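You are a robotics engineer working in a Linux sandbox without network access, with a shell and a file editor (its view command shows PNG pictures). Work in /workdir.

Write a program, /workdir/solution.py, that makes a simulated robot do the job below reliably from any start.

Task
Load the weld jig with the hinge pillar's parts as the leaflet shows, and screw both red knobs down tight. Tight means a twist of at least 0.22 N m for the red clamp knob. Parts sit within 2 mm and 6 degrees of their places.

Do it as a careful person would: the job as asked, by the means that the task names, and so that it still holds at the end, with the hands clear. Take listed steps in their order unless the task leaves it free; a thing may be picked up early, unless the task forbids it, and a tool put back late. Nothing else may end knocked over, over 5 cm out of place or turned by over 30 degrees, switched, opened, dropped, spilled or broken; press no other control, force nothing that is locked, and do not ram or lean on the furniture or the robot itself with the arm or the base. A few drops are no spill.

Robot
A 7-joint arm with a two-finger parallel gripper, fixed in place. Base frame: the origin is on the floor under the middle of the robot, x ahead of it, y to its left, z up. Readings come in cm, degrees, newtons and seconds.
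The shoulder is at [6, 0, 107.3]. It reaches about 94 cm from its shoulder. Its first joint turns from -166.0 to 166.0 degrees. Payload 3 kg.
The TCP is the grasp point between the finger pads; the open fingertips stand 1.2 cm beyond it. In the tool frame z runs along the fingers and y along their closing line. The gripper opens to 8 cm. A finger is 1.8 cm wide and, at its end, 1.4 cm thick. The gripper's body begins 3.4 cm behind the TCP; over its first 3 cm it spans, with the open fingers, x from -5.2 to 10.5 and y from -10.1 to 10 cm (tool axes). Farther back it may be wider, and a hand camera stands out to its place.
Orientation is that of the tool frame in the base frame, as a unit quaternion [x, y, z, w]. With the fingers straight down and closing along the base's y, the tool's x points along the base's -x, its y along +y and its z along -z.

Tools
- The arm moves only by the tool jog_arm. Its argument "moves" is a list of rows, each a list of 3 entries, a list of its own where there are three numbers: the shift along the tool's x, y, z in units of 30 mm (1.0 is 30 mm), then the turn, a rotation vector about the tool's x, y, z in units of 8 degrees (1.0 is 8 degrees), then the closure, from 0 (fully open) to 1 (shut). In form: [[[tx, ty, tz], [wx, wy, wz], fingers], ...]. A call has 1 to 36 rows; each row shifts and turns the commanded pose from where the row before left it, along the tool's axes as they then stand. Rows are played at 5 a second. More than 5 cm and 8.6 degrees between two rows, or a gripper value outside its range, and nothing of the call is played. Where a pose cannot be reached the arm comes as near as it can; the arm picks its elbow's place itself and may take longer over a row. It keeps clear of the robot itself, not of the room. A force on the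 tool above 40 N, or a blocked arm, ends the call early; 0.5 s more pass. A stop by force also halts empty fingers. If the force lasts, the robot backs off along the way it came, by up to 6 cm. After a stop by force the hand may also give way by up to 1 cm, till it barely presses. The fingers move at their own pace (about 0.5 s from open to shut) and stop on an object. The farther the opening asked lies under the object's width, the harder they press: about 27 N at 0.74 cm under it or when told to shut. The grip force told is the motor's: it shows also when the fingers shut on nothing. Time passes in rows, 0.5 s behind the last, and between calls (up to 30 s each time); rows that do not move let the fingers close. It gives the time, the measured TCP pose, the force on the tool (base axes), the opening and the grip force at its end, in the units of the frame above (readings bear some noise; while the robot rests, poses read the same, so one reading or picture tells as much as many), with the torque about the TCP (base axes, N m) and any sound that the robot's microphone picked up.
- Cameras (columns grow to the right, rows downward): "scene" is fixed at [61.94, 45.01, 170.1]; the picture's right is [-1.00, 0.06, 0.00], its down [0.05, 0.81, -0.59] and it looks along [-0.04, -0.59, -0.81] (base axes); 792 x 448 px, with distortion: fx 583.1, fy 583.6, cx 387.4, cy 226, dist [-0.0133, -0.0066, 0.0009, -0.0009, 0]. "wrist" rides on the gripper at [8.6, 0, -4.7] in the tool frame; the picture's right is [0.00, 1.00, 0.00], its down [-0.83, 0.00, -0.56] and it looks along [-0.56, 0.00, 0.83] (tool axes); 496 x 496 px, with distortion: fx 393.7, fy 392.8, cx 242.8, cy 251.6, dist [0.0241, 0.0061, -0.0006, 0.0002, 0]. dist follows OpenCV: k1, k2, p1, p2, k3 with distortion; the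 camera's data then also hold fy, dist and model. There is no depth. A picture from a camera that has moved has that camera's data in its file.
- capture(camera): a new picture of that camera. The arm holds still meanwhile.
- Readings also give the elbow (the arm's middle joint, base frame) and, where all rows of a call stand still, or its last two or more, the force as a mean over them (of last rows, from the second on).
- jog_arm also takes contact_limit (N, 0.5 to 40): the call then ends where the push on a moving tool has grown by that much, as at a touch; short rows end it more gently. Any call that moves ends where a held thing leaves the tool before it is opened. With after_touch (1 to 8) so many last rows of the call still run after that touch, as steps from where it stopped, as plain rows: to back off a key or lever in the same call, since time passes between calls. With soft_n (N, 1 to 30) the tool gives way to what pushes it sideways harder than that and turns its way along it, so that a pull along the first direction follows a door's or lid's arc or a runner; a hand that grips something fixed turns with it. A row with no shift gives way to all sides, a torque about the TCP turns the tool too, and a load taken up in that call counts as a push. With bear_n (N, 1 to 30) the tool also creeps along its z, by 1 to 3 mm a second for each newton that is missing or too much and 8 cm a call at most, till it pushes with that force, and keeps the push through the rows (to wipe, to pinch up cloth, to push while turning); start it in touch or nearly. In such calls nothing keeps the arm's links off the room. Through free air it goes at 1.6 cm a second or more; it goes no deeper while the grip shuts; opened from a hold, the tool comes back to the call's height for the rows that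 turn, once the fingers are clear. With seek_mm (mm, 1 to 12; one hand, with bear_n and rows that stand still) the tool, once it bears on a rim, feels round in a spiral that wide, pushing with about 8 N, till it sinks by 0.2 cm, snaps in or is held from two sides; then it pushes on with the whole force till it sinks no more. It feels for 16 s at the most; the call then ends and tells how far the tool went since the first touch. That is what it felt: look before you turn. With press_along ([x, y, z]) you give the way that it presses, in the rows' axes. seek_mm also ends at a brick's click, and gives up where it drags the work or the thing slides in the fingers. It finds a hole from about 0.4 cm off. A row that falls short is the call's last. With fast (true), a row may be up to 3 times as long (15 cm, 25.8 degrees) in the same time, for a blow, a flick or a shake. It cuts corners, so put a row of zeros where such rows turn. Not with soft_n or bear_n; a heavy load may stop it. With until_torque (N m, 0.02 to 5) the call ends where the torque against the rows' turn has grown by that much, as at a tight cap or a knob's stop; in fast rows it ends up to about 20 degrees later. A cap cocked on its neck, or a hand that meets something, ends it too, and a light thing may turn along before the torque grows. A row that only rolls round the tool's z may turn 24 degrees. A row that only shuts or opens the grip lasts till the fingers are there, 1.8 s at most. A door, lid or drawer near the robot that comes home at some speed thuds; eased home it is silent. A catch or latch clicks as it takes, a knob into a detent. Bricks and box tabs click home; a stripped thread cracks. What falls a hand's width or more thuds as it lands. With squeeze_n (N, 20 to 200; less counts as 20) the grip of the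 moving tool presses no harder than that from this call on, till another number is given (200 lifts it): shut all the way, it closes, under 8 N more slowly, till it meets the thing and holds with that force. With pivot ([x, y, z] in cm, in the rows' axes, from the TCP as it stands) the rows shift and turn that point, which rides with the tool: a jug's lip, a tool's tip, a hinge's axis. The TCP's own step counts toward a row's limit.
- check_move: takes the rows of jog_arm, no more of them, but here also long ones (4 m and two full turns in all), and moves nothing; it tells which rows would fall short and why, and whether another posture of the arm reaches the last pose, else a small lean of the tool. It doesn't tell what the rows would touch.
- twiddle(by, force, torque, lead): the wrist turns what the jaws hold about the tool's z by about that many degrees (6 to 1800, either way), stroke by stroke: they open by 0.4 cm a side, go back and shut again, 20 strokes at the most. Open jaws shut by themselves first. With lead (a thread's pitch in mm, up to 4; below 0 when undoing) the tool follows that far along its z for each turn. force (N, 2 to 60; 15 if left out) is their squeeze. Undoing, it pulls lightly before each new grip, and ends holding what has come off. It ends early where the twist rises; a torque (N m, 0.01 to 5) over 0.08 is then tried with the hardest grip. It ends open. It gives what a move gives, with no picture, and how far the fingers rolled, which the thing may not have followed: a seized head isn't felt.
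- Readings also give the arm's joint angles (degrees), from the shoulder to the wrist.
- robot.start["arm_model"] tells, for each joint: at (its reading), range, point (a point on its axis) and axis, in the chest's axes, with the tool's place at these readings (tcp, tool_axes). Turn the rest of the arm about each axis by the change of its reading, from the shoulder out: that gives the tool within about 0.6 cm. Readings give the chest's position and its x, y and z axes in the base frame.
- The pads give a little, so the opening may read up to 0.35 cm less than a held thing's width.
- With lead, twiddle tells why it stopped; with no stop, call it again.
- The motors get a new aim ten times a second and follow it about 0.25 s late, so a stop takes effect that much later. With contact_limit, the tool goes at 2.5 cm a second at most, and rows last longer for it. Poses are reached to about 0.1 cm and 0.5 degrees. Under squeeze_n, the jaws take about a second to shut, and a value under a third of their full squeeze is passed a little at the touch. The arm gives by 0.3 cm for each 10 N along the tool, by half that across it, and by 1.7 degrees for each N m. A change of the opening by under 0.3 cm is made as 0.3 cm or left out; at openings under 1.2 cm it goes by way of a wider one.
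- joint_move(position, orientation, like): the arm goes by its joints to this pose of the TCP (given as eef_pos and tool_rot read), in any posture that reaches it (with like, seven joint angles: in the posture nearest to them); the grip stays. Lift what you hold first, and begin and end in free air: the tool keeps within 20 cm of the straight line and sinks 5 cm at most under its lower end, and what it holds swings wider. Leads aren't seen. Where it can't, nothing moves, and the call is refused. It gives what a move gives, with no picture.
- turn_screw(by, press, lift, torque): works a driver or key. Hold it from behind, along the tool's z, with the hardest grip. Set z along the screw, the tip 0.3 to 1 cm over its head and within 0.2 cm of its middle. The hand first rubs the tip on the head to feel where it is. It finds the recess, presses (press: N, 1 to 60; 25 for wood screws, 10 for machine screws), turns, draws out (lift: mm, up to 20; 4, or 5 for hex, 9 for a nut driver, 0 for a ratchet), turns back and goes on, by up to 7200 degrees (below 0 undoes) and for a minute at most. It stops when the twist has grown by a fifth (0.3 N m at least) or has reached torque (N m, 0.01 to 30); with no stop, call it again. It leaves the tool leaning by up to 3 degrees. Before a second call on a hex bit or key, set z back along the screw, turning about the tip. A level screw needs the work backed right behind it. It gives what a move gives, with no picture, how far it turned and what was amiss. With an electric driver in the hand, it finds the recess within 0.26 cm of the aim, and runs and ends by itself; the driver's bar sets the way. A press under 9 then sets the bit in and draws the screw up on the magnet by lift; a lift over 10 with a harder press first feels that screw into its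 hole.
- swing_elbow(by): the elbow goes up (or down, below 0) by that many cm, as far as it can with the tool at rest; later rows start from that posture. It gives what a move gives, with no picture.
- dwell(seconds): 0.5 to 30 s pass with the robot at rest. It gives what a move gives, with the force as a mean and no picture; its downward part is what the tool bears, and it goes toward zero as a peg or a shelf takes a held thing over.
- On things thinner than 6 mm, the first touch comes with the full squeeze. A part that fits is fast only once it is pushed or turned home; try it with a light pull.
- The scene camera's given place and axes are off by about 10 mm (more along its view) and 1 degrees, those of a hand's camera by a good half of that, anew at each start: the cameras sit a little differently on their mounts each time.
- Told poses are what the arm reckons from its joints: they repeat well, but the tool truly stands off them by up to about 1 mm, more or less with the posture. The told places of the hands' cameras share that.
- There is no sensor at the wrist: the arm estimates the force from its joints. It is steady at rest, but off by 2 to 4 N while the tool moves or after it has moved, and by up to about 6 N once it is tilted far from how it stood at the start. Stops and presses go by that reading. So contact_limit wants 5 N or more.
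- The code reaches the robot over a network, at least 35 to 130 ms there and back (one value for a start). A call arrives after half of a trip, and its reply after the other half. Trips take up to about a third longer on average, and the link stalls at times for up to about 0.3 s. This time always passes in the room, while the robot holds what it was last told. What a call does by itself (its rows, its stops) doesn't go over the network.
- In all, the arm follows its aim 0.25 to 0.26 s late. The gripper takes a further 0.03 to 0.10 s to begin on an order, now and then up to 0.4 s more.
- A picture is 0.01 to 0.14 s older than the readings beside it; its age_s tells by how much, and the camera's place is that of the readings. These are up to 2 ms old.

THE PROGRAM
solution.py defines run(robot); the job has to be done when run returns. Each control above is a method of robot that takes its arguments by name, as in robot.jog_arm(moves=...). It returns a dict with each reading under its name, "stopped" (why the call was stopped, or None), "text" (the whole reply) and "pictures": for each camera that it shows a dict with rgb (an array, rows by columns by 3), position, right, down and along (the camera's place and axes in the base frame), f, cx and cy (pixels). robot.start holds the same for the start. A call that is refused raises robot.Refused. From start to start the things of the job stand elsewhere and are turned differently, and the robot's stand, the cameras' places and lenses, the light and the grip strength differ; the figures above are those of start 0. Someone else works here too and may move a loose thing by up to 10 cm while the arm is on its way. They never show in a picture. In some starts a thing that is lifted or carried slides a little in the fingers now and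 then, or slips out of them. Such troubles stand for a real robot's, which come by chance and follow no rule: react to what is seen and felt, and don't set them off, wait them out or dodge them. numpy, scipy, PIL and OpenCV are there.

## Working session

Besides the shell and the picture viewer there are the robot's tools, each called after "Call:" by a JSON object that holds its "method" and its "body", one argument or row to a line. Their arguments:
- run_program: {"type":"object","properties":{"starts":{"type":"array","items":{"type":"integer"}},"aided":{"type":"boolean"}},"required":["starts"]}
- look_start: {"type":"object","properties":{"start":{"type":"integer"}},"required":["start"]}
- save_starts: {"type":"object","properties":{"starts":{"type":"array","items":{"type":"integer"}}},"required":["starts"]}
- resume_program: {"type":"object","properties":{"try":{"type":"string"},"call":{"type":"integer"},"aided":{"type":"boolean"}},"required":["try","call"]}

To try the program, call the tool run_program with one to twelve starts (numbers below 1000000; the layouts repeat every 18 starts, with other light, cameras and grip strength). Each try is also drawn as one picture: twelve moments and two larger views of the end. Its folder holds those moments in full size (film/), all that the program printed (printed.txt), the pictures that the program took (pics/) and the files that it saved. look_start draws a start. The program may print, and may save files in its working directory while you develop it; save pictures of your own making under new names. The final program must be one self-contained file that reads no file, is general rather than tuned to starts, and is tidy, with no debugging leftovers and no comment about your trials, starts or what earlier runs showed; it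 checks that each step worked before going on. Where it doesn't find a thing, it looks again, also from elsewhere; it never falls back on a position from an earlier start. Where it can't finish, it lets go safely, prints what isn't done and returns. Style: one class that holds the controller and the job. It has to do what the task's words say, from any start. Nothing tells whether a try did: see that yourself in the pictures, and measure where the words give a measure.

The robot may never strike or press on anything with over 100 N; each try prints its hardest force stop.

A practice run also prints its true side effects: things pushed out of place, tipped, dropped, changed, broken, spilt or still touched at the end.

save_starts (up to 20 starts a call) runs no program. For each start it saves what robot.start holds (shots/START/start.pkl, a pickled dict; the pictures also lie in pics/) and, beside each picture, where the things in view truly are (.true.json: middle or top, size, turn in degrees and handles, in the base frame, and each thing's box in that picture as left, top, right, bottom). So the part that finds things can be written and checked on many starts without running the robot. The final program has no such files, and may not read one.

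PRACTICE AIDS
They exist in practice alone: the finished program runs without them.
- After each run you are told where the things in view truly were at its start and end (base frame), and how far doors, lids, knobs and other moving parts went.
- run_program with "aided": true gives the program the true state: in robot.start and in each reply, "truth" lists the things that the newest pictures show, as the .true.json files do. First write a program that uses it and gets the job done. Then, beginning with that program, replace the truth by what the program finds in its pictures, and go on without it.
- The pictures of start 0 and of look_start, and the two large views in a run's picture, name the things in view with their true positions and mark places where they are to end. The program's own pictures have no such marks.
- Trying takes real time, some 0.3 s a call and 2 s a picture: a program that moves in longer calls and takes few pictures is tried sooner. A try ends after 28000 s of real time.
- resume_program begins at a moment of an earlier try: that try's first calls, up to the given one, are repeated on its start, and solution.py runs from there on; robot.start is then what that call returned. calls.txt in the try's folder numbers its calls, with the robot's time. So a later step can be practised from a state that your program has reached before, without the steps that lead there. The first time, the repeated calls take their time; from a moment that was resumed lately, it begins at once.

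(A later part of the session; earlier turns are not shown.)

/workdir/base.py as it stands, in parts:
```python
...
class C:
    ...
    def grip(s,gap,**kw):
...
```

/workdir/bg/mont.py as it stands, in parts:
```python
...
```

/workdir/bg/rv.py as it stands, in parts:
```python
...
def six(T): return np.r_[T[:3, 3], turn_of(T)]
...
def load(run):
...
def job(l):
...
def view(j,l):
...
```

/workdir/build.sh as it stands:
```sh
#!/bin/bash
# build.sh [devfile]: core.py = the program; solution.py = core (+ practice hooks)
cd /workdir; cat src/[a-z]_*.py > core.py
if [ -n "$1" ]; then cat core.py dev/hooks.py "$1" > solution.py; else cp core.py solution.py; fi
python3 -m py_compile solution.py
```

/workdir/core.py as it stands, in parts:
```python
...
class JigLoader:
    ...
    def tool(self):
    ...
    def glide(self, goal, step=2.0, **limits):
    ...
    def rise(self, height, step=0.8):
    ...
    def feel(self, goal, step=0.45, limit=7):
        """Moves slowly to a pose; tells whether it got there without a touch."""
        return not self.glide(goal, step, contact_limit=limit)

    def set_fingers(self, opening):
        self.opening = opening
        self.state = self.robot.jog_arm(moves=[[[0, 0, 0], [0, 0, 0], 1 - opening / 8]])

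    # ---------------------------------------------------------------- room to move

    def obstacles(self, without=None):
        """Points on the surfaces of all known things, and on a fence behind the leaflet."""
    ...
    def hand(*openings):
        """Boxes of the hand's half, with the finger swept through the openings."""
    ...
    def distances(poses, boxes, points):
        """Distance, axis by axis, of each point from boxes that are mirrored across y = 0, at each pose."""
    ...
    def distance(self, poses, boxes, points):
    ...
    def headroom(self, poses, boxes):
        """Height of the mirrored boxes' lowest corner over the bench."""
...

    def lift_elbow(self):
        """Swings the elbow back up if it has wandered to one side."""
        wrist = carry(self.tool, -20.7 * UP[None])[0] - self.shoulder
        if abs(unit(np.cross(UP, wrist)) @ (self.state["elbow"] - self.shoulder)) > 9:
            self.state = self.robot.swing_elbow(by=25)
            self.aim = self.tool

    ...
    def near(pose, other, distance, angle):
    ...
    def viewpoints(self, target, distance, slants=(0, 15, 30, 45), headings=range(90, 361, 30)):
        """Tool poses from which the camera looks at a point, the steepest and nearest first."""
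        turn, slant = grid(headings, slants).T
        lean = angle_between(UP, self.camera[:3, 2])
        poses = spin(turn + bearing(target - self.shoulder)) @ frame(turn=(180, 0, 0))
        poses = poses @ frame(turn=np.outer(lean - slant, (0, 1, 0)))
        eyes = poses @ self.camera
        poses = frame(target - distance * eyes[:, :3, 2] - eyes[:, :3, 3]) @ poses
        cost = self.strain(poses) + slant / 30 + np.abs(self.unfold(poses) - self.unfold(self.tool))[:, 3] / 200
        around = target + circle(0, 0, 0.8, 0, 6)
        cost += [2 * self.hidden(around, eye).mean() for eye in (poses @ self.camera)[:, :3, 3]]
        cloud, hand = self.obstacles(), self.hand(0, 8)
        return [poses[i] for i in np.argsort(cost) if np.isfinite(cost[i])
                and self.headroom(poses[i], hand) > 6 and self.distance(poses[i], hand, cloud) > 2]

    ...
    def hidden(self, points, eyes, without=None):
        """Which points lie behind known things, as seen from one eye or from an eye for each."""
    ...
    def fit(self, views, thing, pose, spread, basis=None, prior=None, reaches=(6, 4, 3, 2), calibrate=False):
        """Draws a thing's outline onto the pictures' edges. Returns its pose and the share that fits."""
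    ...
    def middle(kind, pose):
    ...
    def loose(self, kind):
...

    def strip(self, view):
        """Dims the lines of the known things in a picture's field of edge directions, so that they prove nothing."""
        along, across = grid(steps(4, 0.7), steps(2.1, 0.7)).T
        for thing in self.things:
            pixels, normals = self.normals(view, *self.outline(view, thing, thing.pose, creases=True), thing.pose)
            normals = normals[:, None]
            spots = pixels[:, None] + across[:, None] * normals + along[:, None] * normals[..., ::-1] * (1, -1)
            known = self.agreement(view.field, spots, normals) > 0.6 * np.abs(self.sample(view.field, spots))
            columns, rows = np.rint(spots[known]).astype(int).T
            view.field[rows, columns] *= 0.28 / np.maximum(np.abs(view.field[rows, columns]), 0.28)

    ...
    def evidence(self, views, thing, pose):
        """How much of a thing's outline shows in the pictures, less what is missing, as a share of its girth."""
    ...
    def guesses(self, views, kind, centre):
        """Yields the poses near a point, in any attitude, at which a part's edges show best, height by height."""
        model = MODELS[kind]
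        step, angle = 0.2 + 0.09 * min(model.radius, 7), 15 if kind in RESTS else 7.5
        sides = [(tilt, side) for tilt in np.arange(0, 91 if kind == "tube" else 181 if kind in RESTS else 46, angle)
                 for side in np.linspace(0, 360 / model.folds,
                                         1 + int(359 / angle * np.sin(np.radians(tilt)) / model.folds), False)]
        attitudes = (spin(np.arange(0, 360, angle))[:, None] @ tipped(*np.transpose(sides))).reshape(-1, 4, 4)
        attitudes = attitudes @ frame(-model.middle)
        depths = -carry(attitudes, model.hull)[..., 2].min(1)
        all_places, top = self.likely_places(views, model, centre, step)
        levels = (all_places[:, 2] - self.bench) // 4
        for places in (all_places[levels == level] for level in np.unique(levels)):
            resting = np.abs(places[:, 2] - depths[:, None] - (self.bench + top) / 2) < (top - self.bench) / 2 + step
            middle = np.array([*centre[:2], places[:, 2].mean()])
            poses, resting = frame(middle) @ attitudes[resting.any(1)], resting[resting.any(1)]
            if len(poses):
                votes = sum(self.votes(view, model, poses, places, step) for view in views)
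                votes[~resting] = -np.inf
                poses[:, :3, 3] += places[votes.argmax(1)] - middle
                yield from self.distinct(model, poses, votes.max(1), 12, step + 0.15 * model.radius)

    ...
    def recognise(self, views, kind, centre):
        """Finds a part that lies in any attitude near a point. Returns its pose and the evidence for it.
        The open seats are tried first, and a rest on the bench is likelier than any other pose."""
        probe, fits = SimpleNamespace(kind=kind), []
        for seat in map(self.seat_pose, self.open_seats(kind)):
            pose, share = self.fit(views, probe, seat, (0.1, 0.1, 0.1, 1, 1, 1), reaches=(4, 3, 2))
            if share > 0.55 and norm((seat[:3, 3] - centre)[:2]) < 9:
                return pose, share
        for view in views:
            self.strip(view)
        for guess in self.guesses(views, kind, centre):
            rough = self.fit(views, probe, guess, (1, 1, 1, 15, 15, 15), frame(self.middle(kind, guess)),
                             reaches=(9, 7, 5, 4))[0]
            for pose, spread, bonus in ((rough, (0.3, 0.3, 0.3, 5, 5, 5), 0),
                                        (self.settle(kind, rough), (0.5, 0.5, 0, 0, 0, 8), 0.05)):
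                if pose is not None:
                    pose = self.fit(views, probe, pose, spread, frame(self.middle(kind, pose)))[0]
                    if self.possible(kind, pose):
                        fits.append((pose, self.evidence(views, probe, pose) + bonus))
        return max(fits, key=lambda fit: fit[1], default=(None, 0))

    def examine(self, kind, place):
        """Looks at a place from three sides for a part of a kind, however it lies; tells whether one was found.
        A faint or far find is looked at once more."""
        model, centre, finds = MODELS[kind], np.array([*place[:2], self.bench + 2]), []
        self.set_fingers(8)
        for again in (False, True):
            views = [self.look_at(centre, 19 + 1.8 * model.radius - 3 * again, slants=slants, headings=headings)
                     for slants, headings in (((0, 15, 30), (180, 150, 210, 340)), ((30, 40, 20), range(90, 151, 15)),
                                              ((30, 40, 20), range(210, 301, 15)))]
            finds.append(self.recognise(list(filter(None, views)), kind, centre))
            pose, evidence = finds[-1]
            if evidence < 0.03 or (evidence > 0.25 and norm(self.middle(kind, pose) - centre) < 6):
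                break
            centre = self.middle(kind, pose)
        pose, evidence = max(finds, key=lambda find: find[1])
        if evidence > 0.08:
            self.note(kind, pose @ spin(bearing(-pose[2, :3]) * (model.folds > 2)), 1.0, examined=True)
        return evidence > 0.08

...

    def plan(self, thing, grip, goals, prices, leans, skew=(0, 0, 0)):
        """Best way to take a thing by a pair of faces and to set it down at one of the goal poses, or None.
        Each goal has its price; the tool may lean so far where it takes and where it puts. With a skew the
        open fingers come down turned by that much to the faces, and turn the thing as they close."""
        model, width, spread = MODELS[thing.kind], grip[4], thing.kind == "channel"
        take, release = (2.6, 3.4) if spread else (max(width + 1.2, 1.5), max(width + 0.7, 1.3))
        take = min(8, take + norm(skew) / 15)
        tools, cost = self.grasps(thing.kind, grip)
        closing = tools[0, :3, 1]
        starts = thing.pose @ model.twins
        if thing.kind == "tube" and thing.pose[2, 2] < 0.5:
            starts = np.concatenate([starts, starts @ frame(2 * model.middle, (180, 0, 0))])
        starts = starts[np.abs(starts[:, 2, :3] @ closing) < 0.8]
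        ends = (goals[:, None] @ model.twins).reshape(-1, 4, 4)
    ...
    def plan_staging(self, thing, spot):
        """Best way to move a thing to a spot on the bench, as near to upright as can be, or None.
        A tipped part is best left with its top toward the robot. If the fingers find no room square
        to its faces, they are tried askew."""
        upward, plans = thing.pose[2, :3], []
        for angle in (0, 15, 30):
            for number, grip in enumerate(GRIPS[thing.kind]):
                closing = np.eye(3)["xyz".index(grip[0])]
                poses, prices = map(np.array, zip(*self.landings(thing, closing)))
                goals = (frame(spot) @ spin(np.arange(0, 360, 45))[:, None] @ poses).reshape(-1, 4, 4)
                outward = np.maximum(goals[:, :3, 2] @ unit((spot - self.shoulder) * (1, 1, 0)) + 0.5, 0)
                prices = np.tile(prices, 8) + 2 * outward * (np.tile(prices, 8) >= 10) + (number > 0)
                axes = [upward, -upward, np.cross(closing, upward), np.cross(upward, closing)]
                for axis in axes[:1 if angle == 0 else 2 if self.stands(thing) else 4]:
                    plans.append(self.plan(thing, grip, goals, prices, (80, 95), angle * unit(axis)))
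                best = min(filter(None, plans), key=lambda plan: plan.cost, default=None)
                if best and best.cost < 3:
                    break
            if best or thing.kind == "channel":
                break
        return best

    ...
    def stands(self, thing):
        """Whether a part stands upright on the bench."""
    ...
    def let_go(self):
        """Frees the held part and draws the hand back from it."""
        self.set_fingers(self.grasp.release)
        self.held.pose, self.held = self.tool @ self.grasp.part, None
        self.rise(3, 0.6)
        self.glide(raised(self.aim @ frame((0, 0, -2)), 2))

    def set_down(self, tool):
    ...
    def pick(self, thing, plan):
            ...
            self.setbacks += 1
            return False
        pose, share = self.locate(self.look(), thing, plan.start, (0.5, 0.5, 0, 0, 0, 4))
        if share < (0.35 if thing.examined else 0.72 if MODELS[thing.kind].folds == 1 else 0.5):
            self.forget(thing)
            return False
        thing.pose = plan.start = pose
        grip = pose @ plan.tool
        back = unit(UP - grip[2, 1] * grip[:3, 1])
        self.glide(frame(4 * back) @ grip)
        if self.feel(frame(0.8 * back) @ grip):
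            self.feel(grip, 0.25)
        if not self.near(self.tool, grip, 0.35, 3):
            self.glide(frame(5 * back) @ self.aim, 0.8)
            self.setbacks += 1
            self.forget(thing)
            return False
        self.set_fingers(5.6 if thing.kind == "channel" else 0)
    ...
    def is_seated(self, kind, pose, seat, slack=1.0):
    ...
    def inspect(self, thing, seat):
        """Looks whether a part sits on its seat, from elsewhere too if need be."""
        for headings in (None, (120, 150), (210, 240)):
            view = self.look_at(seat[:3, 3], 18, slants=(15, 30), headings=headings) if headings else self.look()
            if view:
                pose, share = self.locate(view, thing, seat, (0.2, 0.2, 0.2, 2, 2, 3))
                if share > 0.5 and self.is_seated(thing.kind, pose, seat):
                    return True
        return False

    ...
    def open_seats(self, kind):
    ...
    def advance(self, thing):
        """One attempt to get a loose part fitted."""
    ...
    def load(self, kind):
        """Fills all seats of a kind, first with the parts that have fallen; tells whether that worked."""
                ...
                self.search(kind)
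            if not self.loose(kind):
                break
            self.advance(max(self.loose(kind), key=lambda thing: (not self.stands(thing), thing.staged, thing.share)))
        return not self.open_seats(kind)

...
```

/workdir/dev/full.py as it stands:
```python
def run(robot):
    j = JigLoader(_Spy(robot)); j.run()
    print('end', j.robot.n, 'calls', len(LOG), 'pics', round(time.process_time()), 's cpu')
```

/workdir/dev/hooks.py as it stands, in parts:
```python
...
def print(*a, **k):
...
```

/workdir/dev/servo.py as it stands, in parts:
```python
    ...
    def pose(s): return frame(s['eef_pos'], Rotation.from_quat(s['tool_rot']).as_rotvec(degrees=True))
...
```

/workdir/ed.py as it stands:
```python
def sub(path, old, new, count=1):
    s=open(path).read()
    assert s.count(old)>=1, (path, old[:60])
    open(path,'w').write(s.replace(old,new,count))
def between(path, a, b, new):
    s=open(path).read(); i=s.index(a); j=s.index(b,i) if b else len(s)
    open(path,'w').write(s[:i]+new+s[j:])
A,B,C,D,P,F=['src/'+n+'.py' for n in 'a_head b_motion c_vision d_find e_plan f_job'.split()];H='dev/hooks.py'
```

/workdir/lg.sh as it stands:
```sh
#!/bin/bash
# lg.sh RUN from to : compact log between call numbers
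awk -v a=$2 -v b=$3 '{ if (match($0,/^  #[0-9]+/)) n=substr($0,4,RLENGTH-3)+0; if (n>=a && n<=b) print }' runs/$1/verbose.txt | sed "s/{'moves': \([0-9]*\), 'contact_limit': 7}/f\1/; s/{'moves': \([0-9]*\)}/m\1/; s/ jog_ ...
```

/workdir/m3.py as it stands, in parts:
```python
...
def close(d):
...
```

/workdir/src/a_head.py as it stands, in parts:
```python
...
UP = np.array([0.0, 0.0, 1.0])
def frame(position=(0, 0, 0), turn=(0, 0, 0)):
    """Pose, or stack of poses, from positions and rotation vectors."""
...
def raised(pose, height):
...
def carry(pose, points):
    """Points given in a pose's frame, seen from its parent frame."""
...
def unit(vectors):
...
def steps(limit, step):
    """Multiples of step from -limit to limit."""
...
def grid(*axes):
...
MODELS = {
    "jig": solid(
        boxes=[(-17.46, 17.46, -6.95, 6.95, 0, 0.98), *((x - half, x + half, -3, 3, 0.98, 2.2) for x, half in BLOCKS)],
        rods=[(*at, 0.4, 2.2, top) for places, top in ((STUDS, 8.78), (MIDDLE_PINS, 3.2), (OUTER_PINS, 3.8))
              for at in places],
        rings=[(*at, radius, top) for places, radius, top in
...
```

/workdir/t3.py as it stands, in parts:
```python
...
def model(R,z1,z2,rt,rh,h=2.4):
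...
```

View /workdir/tmp/a.png

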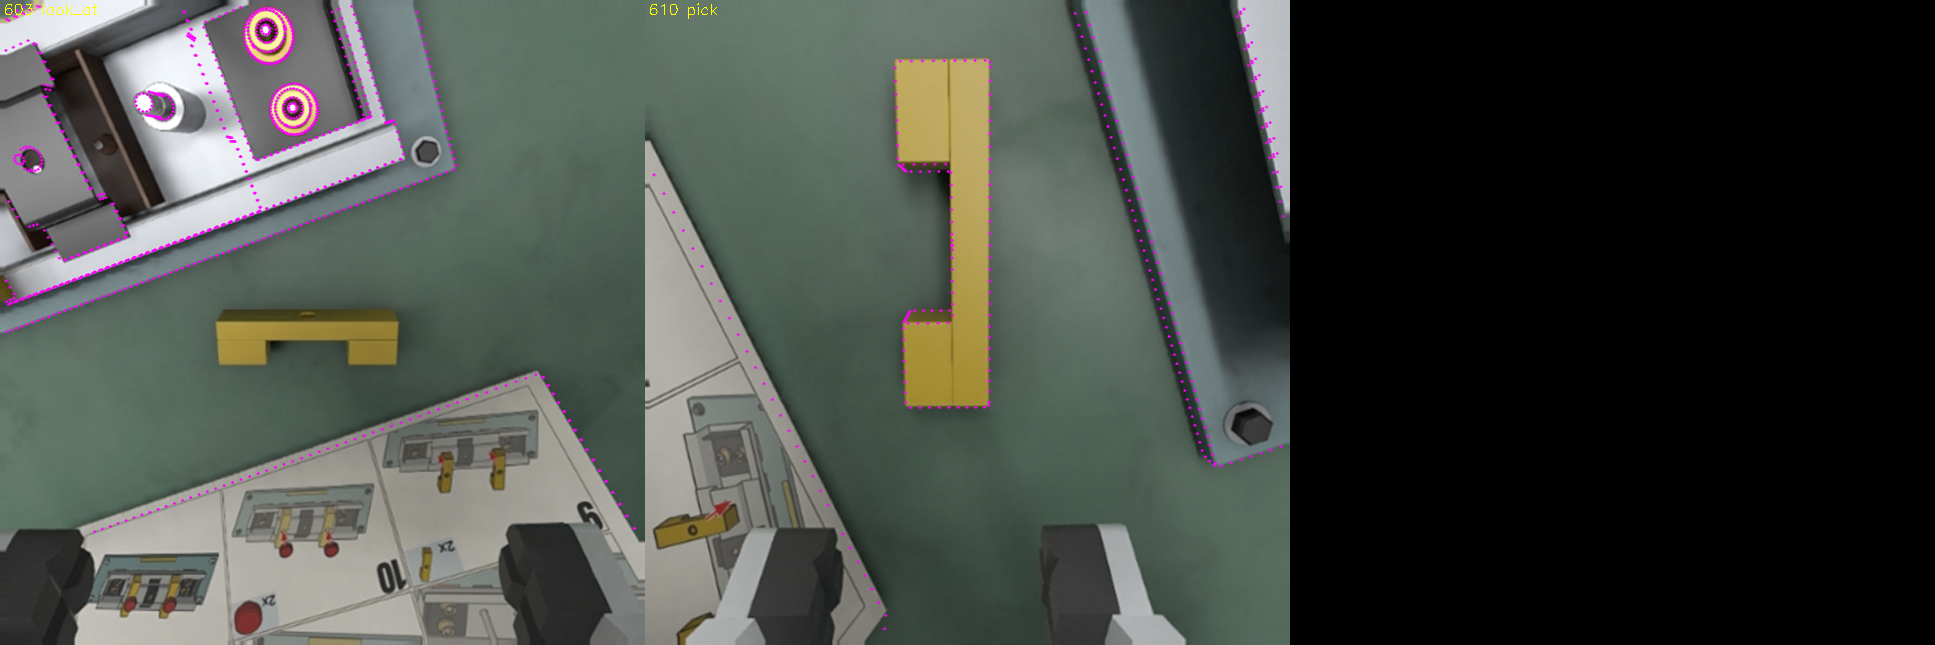

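```bash
cd /workdir && cat > t6.py <<'E'
from rv import *
L={l['n']:l for l in load('018_start29')};l=L[610];j=job(l)
T=j.tool.copy();T[:3,3]=np.array([43.07,61.56,78.52])+j.bias
H=j.hand(3.84)
for t in j.things:
    P=carry(t.pose,MODELS[t.kind].surface)
    d=[j.distance(T,H[[i]],P) for i in range(len(H))]
    if min(d)<3:
        i=int(np.argmin(d));k=j.distances(T,H[[i]],P).argmin()
        print(t.kind,np.round(d,1),carry(inv(T),P[[k]]),carry(inv(j.jig.pose),P[[k]]))
print(l['state']['joint angles'],l['state']['elbow'])
t=l['truth'];t=t.get('things') if isinstance(t,dict) else t
for x in t: print(x['name'],x['centre'],x.get('size'),x['yaw'],x.get('tilt'))
lf=[t for t in j.things if t.kind=='leaflet'][0];print(j.middle('leaflet',lf.pose),six(lf.pose))
E
python t6.py; grep -i "leaflet\|stand" runs/018_start29/*.txt | grep -v verbose | cut -c1-300 | head; python - <<'E'
import json,glob
for f in glob.glob('/workdir/shots/11/**/*.true.json',recursive=True):
    t=json.load(open(f)); t=t.get('things') if isinstance(t,dict) else t
    for x in t:
        if 'leaf' in x['name'] or 'sheet' in x['name']: print(x)
E
```

```text
leaflet [2.2 2.6 3.1 3.3 4.4 4.9 3.8 7.4 7.3 2.2] [[-3.064 -5.395  2.302]] [[-11.096  20.177   1.246]]
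channel [4.6 4.3 4.1 3.6 2.8 4.6 6.6 6.  6.9 8.9] [[ 0.063 10.028 -0.584]] [[-14.5    5.04   5.15]]
bridge [ 0.7  2.4  2.9  3.3  5.3  7.1  6.   6.6  7.7 11.4] [[-1.5   -1.315  1.929]] [[-11.213  15.899   2.2  ]]
[64.9, 59.4, -0.8, 59.0, -17.1, 76.8, -45.3] [19.4, 28.39, 116.29]
long pillar channel [40.6, 43.5, 77.7] [29.0, 10.4, 3.0] 135.0 0
black hinge plate [33.0, 51.2, 77.5] [5.7, 6.2, 2.2] 135.0 0
brown bulkhead [39.4, 44.7, 77.7] [2.7, 6.8, 2.6] 135.0 0
crush tube [44.7, 39.3, 78.4] [1.8, 1.8, 4.2] 158.0 0
yellow clamp bridge [44.7, 39.3, 80.5] [2.2, 10.0, 2.6] 135.0 0
black hinge plate [48.3, 35.8, 77.5] [5.7, 6.2, 2.2] -45.0 0
brown bulkhead [41.9, 42.3, 77.7] [2.7, 6.8, 2.6] -45.0 0
crush tube [36.5, 47.6, 78.4] [1.8, 1.8, 4.2] -121.0 180
yellow clamp bridge [44.9, 57.7, 75.1] [2.2, 10.0, 2.6] -36.0 90
round weld nut [32.0, 49.9, 77.3] [2.2, 2.2, 1.3] -56.0 0
round weld nut [47.0, 34.8, 77.3] [2.2, 2.2, 1.3] 133.0 0
round weld nut [34.3, 52.1, 77.3] [2.2, 2.2, 1.3] -165.0 0
round weld nut [49.3, 37.1, 77.3] [2.2, 2.2, 1.3] 158.0 0
short closing plate [46.6, 27.3, 78.2] [15.6, 10.4, 2.6] 94.0 23
black saddle bracket [40.7, 43.6, 80.0] [3.4, 8.4, 1.6] -45.0 0
red clamp knob [60.4, 33.6, 75.2] [3.4, 3.4, 2.4] 41.0 0
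[61.743 62.662 87.903] [ 56.582  56.938  75.209 -29.736  11.439 -40.946]
```

```bash
cd /workdir && ./lg.sh 018_start29 620 690 | grep -B1 -A1 "touch" | cut -c1-120; grep -E "^  #(611|612) " runs/018_start29/verbose.txt | cut -c1-330; ls runs/018_start29 runs/018_start29/film; sed -n 612,613p runs/018_start29/calls.txt | cut -c1-400
```

```text
 #626 m3 [43.05, 61.68, 80.1] F[0.9, -0.9, -1.9] gap 3.84 0.1 
 #627 f8 [43.04, 61.64, 78.0] F[1.6, 1.9, -1.1] gap 3.84 0.1 ROW 7: touch
 felt False [ 0.4 -0.01 -1.07 -0.06 0.05 -0.1 ]
--
 #641 m2 [43.03, 61.72, 80.18] F[0.6, -0.2, -2.4] gap 3.84 0.1 
 #642 f8 [43.05, 61.8, 77.95] F[1.9, 0.1, 0.2] gap 3.84 0.1 ROW 7: touch
 felt False [ 0.4 -0.06 -1.01 0.1 -0.06 0.09]
--
 #656 m3 [43.05, 61.69, 80.06] F[0.9, 0.4, 0.0] gap 3.82 0.0 
 #657 f8 [43.14, 61.65, 77.94] F[1.0, -2.0, 0.5] gap 3.82 0.0 ROW 7: touch
 felt False [ 0.39 -0.07 -1.01 -0.27 0.19 -0.08]
--
 #671 m3 [43.03, 61.83, 79.54] F[2.6, 1.0, -1.6] gap 3.83 0.0 
 #672 f8 [43.01, 61.82, 77.44] F[1.1, 0.9, -1.4] gap 3.83 0.1 ROW 7: touch
 felt False [ 0.35 -0.06 -1.03 0.3 -0.04 -0.16]
  #611 jog_arm {'moves': 3} t1138.9 p[43.09, 61.58, 80.12] F[0.9, 1.3, -2.2] gap 3.84 0.1 q[65, 60, -3, 63, -16, 72, -45]  
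  #612 jog_arm {'moves': 8, 'contact_limit': 7} t1140.7 p[43.07, 61.56, 78.52] F[1.1, 0.6, -0.6] gap 3.84 0.1 q[65, 62, -3, 63, -16, 70, -45] stopped in row 6: the force on the tool changed by as much as was aske 
runs/018_start29:
calls.txt
film
film.png
log.pkl
pics
printed.txt
solution.py
verbose.txt

runs/018_start29/film:
00_0s.png
01_62s.png
02_105s.png
03_192s.png
04_314s.png
05_439s.png
06_673s.png
07_879s.png
08_1080s.png
09_1347s.png
10_1585s.png
11_1951s.png
612 1140.7 s jog_arm
613 1142.7 s jog_arm
```

```bash
cd /workdir && cat > t7.py <<'E'
from rv import *
# seat evidence after stripping: inspect pictures (occupied) and examine pictures (open seats)
pos={};neg={}
for r in sys.argv[1:]:
    LL=load(r);L={l['n']:l for l in LL}
    for l in LL:
        if l['tag'][0]=='inspect' and l.get('fits'):
            f=l['fits'][0];j=job(l);v=view(j,l)
            th=min([t for t in j.things if t.kind==f['kind']],key=lambda t:norm(t.pose[:3,3]-f['pose'][:3,3]));j.things=[t for t in j.things if t is not th]
            j.strip(v);pos.setdefault(f['kind'],[]).append(round(j.evidence([v],th,f['pose']),2))
        if 'rec' in l:
            rec=l['rec'];j=job(l);V=[view(j,L[k]) for k in rec['ns']];probe=SimpleNamespace(kind=rec['kind'])
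            for t in j.things: t.seat=tuple(t.seat) if t.seat else None
            S=[j.fit(V,probe,s,(.1,.1,.1,1,1,1),reaches=(4,3,2)) for s in map(j.seat_pose,j.open_seats(rec['kind'])) if norm((s[:3,3]-rec['centre'])[:2])<9]
            if S:
                for v in V: j.strip(v)
                for p,s in S:
                    if s>0.3: neg.setdefault(rec['kind'],[]).append((r[4:],l['n'],round(s,2),round(j.evidence(V,probe,p),2)))
for k in pos: print(k,sorted(map(float,pos[k])))
for k in neg: print(k,[(a,b,float(c),float(d)) for a,b,c,d in neg[k]])
E
python t7.py 018_start19 018_start24 018_start29 018_start22 > tmp/o1.txt & python t7.py 018_start20 018_start30 017_start11 017_start2 > tmp/o2.txt; wait; cat tmp/o1.txt tmp/o2.txt
```

```text
channel [0.16, 0.19, 0.19, 0.24]
hinge plate [0.21, 0.28, 0.32, 0.42, 0.52, 0.52, 0.61, 0.64]
nut [0.22, 0.42, 0.43, 0.43, 0.46, 0.47, 0.48, 0.5, 0.5, 0.51, 0.52, 0.55, 0.55, 0.58, 0.58]
bulkhead [0.41, 0.42, 0.46, 0.47, 0.49, 0.52, 0.55]
tube [0.19, 0.28, 0.28, 0.3, 0.3, 0.3, 0.33]
closing plate [0.06, 0.18]
saddle [0.33, 0.35, 0.35, 0.36]
bridge [0.46, 0.47, 0.47, 0.48, 0.49, 0.5, 0.52]
knob [0.42, 0.52, 0.67, 0.68, 0.72, 0.76, 0.77, 0.78]
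closing plate [('start19', 683, 0.37, -0.16), ('start19', 689, 0.37, -0.17), ('start24', 564, 0.57, -0.11), ('start29', 527, 0.6, -0.12), ('start29', 533, 0.63, -0.12)]
bulkhead [('start24', 233, 0.77, 0.46)]
channel [('start22', 47, 0.33, -0.11), ('start22', 53, 0.31, -0.11)]
channel [0.09, 0.1, 0.16, 0.2]
hinge plate [0.52, 0.53, 0.53, 0.56, 0.58, 0.62, 0.64, 0.64]
nut [0.42, 0.43, 0.43, 0.47, 0.47, 0.49, 0.51, 0.54, 0.55, 0.55, 0.55, 0.55, 0.56, 0.56]
bulkhead [0.23, 0.53, 0.54, 0.56, 0.56]
tube [0.2, 0.29, 0.31, 0.33, 0.34, 0.34, 0.34]
closing plate [0.08, 0.09, 0.12, 0.19]
saddle [0.37, 0.39, 0.41]
knob [0.59, 0.65, 0.67, 0.68, 0.71, 0.73, 0.79, 0.84]
bridge [0.49, 0.51, 0.52, 0.54]
hinge plate [('start11', 69, 0.34, -0.1)]
bridge [('start11', 804, 0.83, 0.61)]
```

```bash
cd /workdir && python - <<'E'
from ed import *
sub(B,'''        """Moves slowly to a pose; tells whether it got there without a touch."""
        return not self.glide(goal, step, contact_limit=limit)
''','''        """Moves slowly to a pose; tells whether it got there without a touch.
        The joints' friction can feign a touch, so a stop counts only if a second go gets no farther."""
        before = None
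        while stopped := self.glide(goal, step, contact_limit=limit):
            if "changed" not in stopped or (before is not None and self.near(self.tool, before, 0.25, 2)):
                return False
            before = self.tool
        return True
''')
sub(B,'''    def lift_elbow(self):''','''    def way_out(self, tool, opening):
        """The direction in which the open fingers best leave a pose: upward, or more along themselves."""
        ways = unit(np.linspace(unit(UP - tool[2, 1] * tool[:3, 1]), -tool[:3, 2], 4))
        hand, cloud = self.hand(opening), self.obstacles()
        paths = frame(np.arange(0.5, 4, 0.5)[:, None] * ways[:, None]) @ tool
        room = [min(self.distance(path, hand, cloud), self.headroom(path, hand).min(), 0.15) for path in paths]
        return ways[np.argmax(np.round(room, 1))]

    def lift_elbow(self):''')
sub(B,'''        cost += [2 * self.hidden(around, eye).mean() for eye in (poses @ self.camera)[:, :3, 3]]
''','''        cost += [2 * self.hidden(around, eye).mean() for eye in (poses @ self.camera)[:, :3, 3]]
        cost += 0.2 * self.setbacks * self.dice.random(len(cost))
''')
sub(F,'''        self.rise(3, 0.6)
        self.glide(raised(self.aim @ frame((0, 0, -2)), 2))
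''','''        self.glide(frame(3 * self.way_out(self.tool, self.grasp.release)) @ self.aim, 0.6)
        self.glide(raised(self.aim @ frame((0, 0, -2)), 2))
''')
sub(F,'''        back = unit(UP - grip[2, 1] * grip[:3, 1])
''','''        back = self.way_out(grip, plan.take)
''')
sub(D,'''    def strip(self, view):
        """Dims the lines of the known things in a picture's field of edge directions, so that they prove nothing."""
        along, across = grid(steps(4, 0.7), steps(2.1, 0.7)).T
        for thing in self.things:
''','''    def strip(self, view, without=None):
        """Dims the lines of the known things in a picture's field of edge directions, so that they prove nothing."""
        along, across = grid(steps(4, 0.7), steps(2.1, 0.7)).T
        for thing in (thing for thing in self.things if thing is not without):
''')
sub(D,'''        probe, fits = SimpleNamespace(kind=kind), []
        for seat in map(self.seat_pose, self.open_seats(kind)):
            pose, share = self.fit(views, probe, seat, (0.1, 0.1, 0.1, 1, 1, 1), reaches=(4, 3, 2))
            if share > 0.55 and norm((seat[:3, 3] - centre)[:2]) < 9:
                return pose, share
        for view in views:
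            self.strip(view)
''','''        probe, fits = SimpleNamespace(kind=kind), []
        seated = [self.fit(views, probe, seat, (0.1, 0.1, 0.1, 1, 1, 1), reaches=(4, 3, 2))
                  for seat in map(self.seat_pose, self.open_seats(kind)) if norm((seat[:3, 3] - centre)[:2]) < 9]
        for view in views:
            self.strip(view)
        for pose, share in seated:
            if share > 0.55 and self.evidence(views, probe, pose) > 0:
                return pose, share
''')
sub(F,'''                if share > 0.5 and self.is_seated(thing.kind, pose, seat):
''','''                self.strip(view, without=thing)
                if share > 0.5 and self.is_seated(thing.kind, pose, seat) and self.evidence([view], thing, pose) > 0:
''')
sub(D,"step, angle = 0.2 + 0.09 * min(model.radius, 7), 15 if","step, angle = 0.14 * min(model.radius, 6), 15 if")
sub(D,"19 + 1.8 * model.radius - 3 * again","19 + 1.8 * model.radius - 4 * again")
sub(F,'''            if not self.loose(kind):
                break
            self.advance(max(self.loose(kind), key=lambda thing: (not self.stands(thing), thing.staged, thing.share)))
''','''            if self.loose(kind):
                self.advance(max(self.loose(kind), key=lambda part: (not self.stands(part), part.staged, part.share)))
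            else:
                self.setbacks += 3
''')
E
./build.sh dev/drops.py; grep -h -o "stopped in row [0-9]*: [a-z ]*" runs/018*/verbose.txt | sed 's/row [0-9]*//' | sort | uniq -c
(python t_rec.py pos 018_start19 018_start24 017_start11 017_start6> tmp/o1.txt & python t_rec.py pos 018_start20 018_start22 018_start29 018_start30 > tmp/o2.txt; wait); cat tmp/o1.txt tmp/o2.txt | grep -E "nut|tube|knob|saddle|bridge|hinge" | cut -c6- | sed 's/  */ /g'
```

```text
     12 stopped in : the force on the tool changed by as much as was ask 
     44 stopped in : the force on the tool changed by as much as was aske 
      4 stopped in : the force on the tool passed its limit at 
     12 stopped in : the held thing left the tool
Still running in the background as job /tmp/bash_jobs.1000/aa11681a9c4b (pid 24342).
```

```bash
cd /workdir && cat tmp/o1.txt tmp/o2.txt | cut -c6- | sed 's/  */ /g; s/ J \[[^]]*\]//' | awk '{e=0; for(i=1;i<=NF;i++){if($i=="ev")ev=$(i+1); if($i=="err")e=$(i+1)}; if (ev<0.25 || e>0.35) print}'; cat tmp/o1.txt tmp/o2.txt | wc -l; cat tmp/o1.txt tmp/o2.txt | awk '{print $NF}' | sort -n | tail -3
```

```text
19 260 nut ev 0.16 sh 0.44 tilt 106 | err 0.12 tilt 106 2s
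19 426 nut ev 0.16 sh 0.45 tilt 106 | err 0.14 tilt 106 1s
19 636 tube ev 0.23 sh 0.48 tilt 0 | err 0.12 tilt 0 1s
19 683 closing plate ev 0.17 sh 0.58 tilt 15 | err 0.18 tilt 15 29s
19 689 closing plate ev 0.18 sh 0.59 tilt 15 | err 0.19 tilt 15 30s
24 292 tube ev 0.22 sh 0.60 tilt 0 | err 0.17 tilt 0 5s
24 382 tube ev 0.08 sh 0.43 tilt 87 | err 0.21 tilt 90 6s
24 388 tube ev 0.09 sh 0.48 tilt 92 | err 0.19 tilt 90 5s
24 472 tube ev 0.11 sh 0.49 tilt 88 | err 0.11 tilt 90 6s
24 659 bridge ev -0.11 sh 0.33 tilt 81 | err 2.70 tilt 88 15s
24 668 bridge ev -0.00 sh 0.35 tilt 76 | err 1.97 tilt 88 17s
24 675 bridge ev -0.12 sh 0.22 tilt 63 | err 2.05 tilt 88 20s
6 476 bulkhead ev 0.13 sh 0.54 tilt 90 | err 0.18 tilt 90 12s
6 482 bulkhead ev 0.15 sh 0.55 tilt 90 | err 0.17 tilt 90 13s
6 663 bridge ev 0.24 sh 0.74 tilt 47 | err 0.20 tilt 47 12s
20 151 nut ev 0.06 sh 0.39 tilt 89 | err 0.08 tilt 90 11s
20 265 nut ev 0.12 sh 0.45 tilt 106 | err 0.12 tilt 106 13s
20 291 nut ev 0.17 sh 0.46 tilt 106 | err 0.11 tilt 106 3s
20 483 bulkhead ev 0.21 sh 0.59 tilt 1 | err 0.36 tilt 0 5s
20 600 tube ev 0.24 sh 0.56 tilt 0 | err 0.13 tilt 0 9s
22 405 tube ev 0.15 sh 0.46 tilt 90 | err 0.20 tilt 90 1s
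22 469 tube ev 0.24 sh 0.56 tilt 90 | err 0.16 tilt 90 5s
22 492 tube ev 0.15 sh 0.48 tilt 90 | err 0.58 tilt 90 1s
22 498 tube ev 0.15 sh 0.41 tilt 90 | err 0.20 tilt 90 1s
22 807 knob ev 0.06 sh 0.35 tilt 141 | err 11.55 tilt 0 3s
29 451 tube ev 0.23 sh 0.55 tilt 90 | err 0.12 tilt 90 4s
29 457 tube ev 0.22 sh 0.53 tilt 90 | err 0.12 tilt 90 4s
136
36s
42s
57s
```

```bash
cd /workdir && cat t_stage.py; python - <<'E'
from ed import *
sub(P,'''    def plan(self, thing, grip, goals, prices, leans, skew=(0, 0, 0)):
        """Best way to take a thing by a pair of faces and to set it down at one of the goal poses, or None.
        Each goal has its price; the tool may lean so far where it takes and where it puts. With a skew the
        open fingers come down turned by that much to the faces, and turn the thing as they close."""''','''    def plan(self, thing, grip, goals, prices, leans, slack=1.2, skew=(0, 0, 0)):
        """Best way to take a thing by a pair of faces and to set it down at one of the goal poses, or None.
        Each goal has its price; the tool may lean so far where it takes and where it puts. The fingers come
        down with some slack; with a skew they are turned by that much to the faces, and turn the thing as they close."""''')
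sub(P,"(max(width + 1.2, 1.5), max(width + 0.7, 1.3))","(max(width + slack, 1.3), max(width + 0.7, 1.3))")
sub(P,'''        A tipped part is best left with its top toward the robot. If the fingers find no room square
        to its faces, they are tried askew."""''','''        A tipped part is best left with its top toward the robot. If the fingers find no room,
        they are tried less wide open, and then askew."""''')
sub(P,"for angle in (0, 15, 30):","for slack, angle in ((1.2, 0), (0.5, 0), (1, 15), (1, 30)):")
sub(P,"(80, 95), angle * unit(axis))","(80, 95), slack, angle * unit(axis))")
E
./build.sh dev/drops.py; time python t_stage.py 018_start24:388 018_start24:430 018_start24:493 018_start19:203 018_start19:218 018_start20:244 018_start20:410
```

```text
from rv import *
import time,tracemalloc,resource
def show(j,p,th): return 'NONE' if not p else f"cost {p.cost:.1f} w {p.width} take {p.take:.1f} tcp {inv(p.part)[:3,3].round(1)} pick {j.unfold(p.start@p.tool)[3:].round()} put {j.unfold(p.end@inv(p.part))[3:].round()} end tilt {angle_between(UP,p.end[:3,2]):.0f} side {bearing(-p.end[2,:3]):.0f} fall {carry(p.end,MODELS[th.kind].hull)[:,2].min()-j.bench:.1f} rss {resource.getrusage(0).ru_maxrss/1e3:.0f}"
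if __name__=='__main__':
  if ':' in ''.join(sys.argv[1:]):
    for a in sys.argv[1:]:
        run,n=a.split(':');l=[l for l in load(run) if l['n']==int(n)][0];j=job(l);r=l['rec'];m=MODELS[r['kind']];pose=r['pose']
        th=SimpleNamespace(kind=r['kind'],pose=pose@spin(bearing(-pose[2,:3])*(m.folds>2)),seat=None);j.things.append(th);t=time.time()
        spots=carry(j.jig.pose,grid(steps(44,2),steps(12,2)+2,[0]));spots=spots[np.abs(norm((spots-j.shoulder)[:,:2],axis=1)-56)<14]
        spot=spots[norm(spots[:,None,:2]-j.obstacles()[::5,:2],axis=2).min(1).argmax()]
        print(a,th.kind,round(angle_between(UP,pose[:3,2])),show(j,j.plan_staging(th,spot),th),f'{time.time()-t:.1f}s',flush=True)
    sys.exit()
  L=load('015_start7');l=[l for l in L if l['tag'][0]=='pick'][0]
  for t in l['things']: t['seat']=None
  j=job(l);rng=np.random.default_rng(1)
  j.things=[t for t in j.things if t.kind in('jig','leaflet')]
  for kind,rests in RESTS.items():
    if sys.argv[1:] and kind not in sys.argv[1:]: continue
    m=MODELS[kind]
    for tilt,side,n in rests:
        for rep in range(2):
            p=spin(rng.uniform(0,360))@tipped(tilt,side);p=frame(j.on_jig(rng.uniform(-25,25),-12,-carry(p,m.hull)[:,2].min()))@p
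            th=SimpleNamespace(kind=kind,pose=p,seat=None);j.things.append(th);t=time.time()
            print(kind,tilt,side,show(j,j.plan_staging(th,j.on_jig(-30,0)),th),f'{time.time()-t:.1f}s',flush=True);j.things.pop()
018_start24:388 tube 88 NONE 31.2s
018_start24:430 tube 88 NONE 26.8s
018_start24:493 tube 89 NONE 29.3s
018_start19:203 nut 177 cost 14.7 w 2.2 take 2.7 tcp [-0.  -0.  -0.9] pick [290.  12.  17.] put [190. -36.   0.] end tilt 121 side -0 fall -0.0 rss 710 2.2s
018_start19:218 nut 177 NONE 10.4s
018_start20:244 nut 45 cost 6.3 w 1.6 take 3.6 tcp [-0.4  0.   2.1] pick [208. -18.  21.] put [179. -30.   0.] end tilt 15 side 0 fall 0.0 rss 710 8.5s
018_start20:410 nut 86 NONE 12.6s
real	2m1.766s
user	2m11.705s
sys	0m16.089s
```

```bash
cd /workdir && ./build.sh dev/full.py && python -m pyflakes core.py 2>/dev/null; awk 'length>120 {print FILENAME": "FNR}' src/*.py
```

```text
src/d_find.py: 337
src/e_plan.py: 67
```

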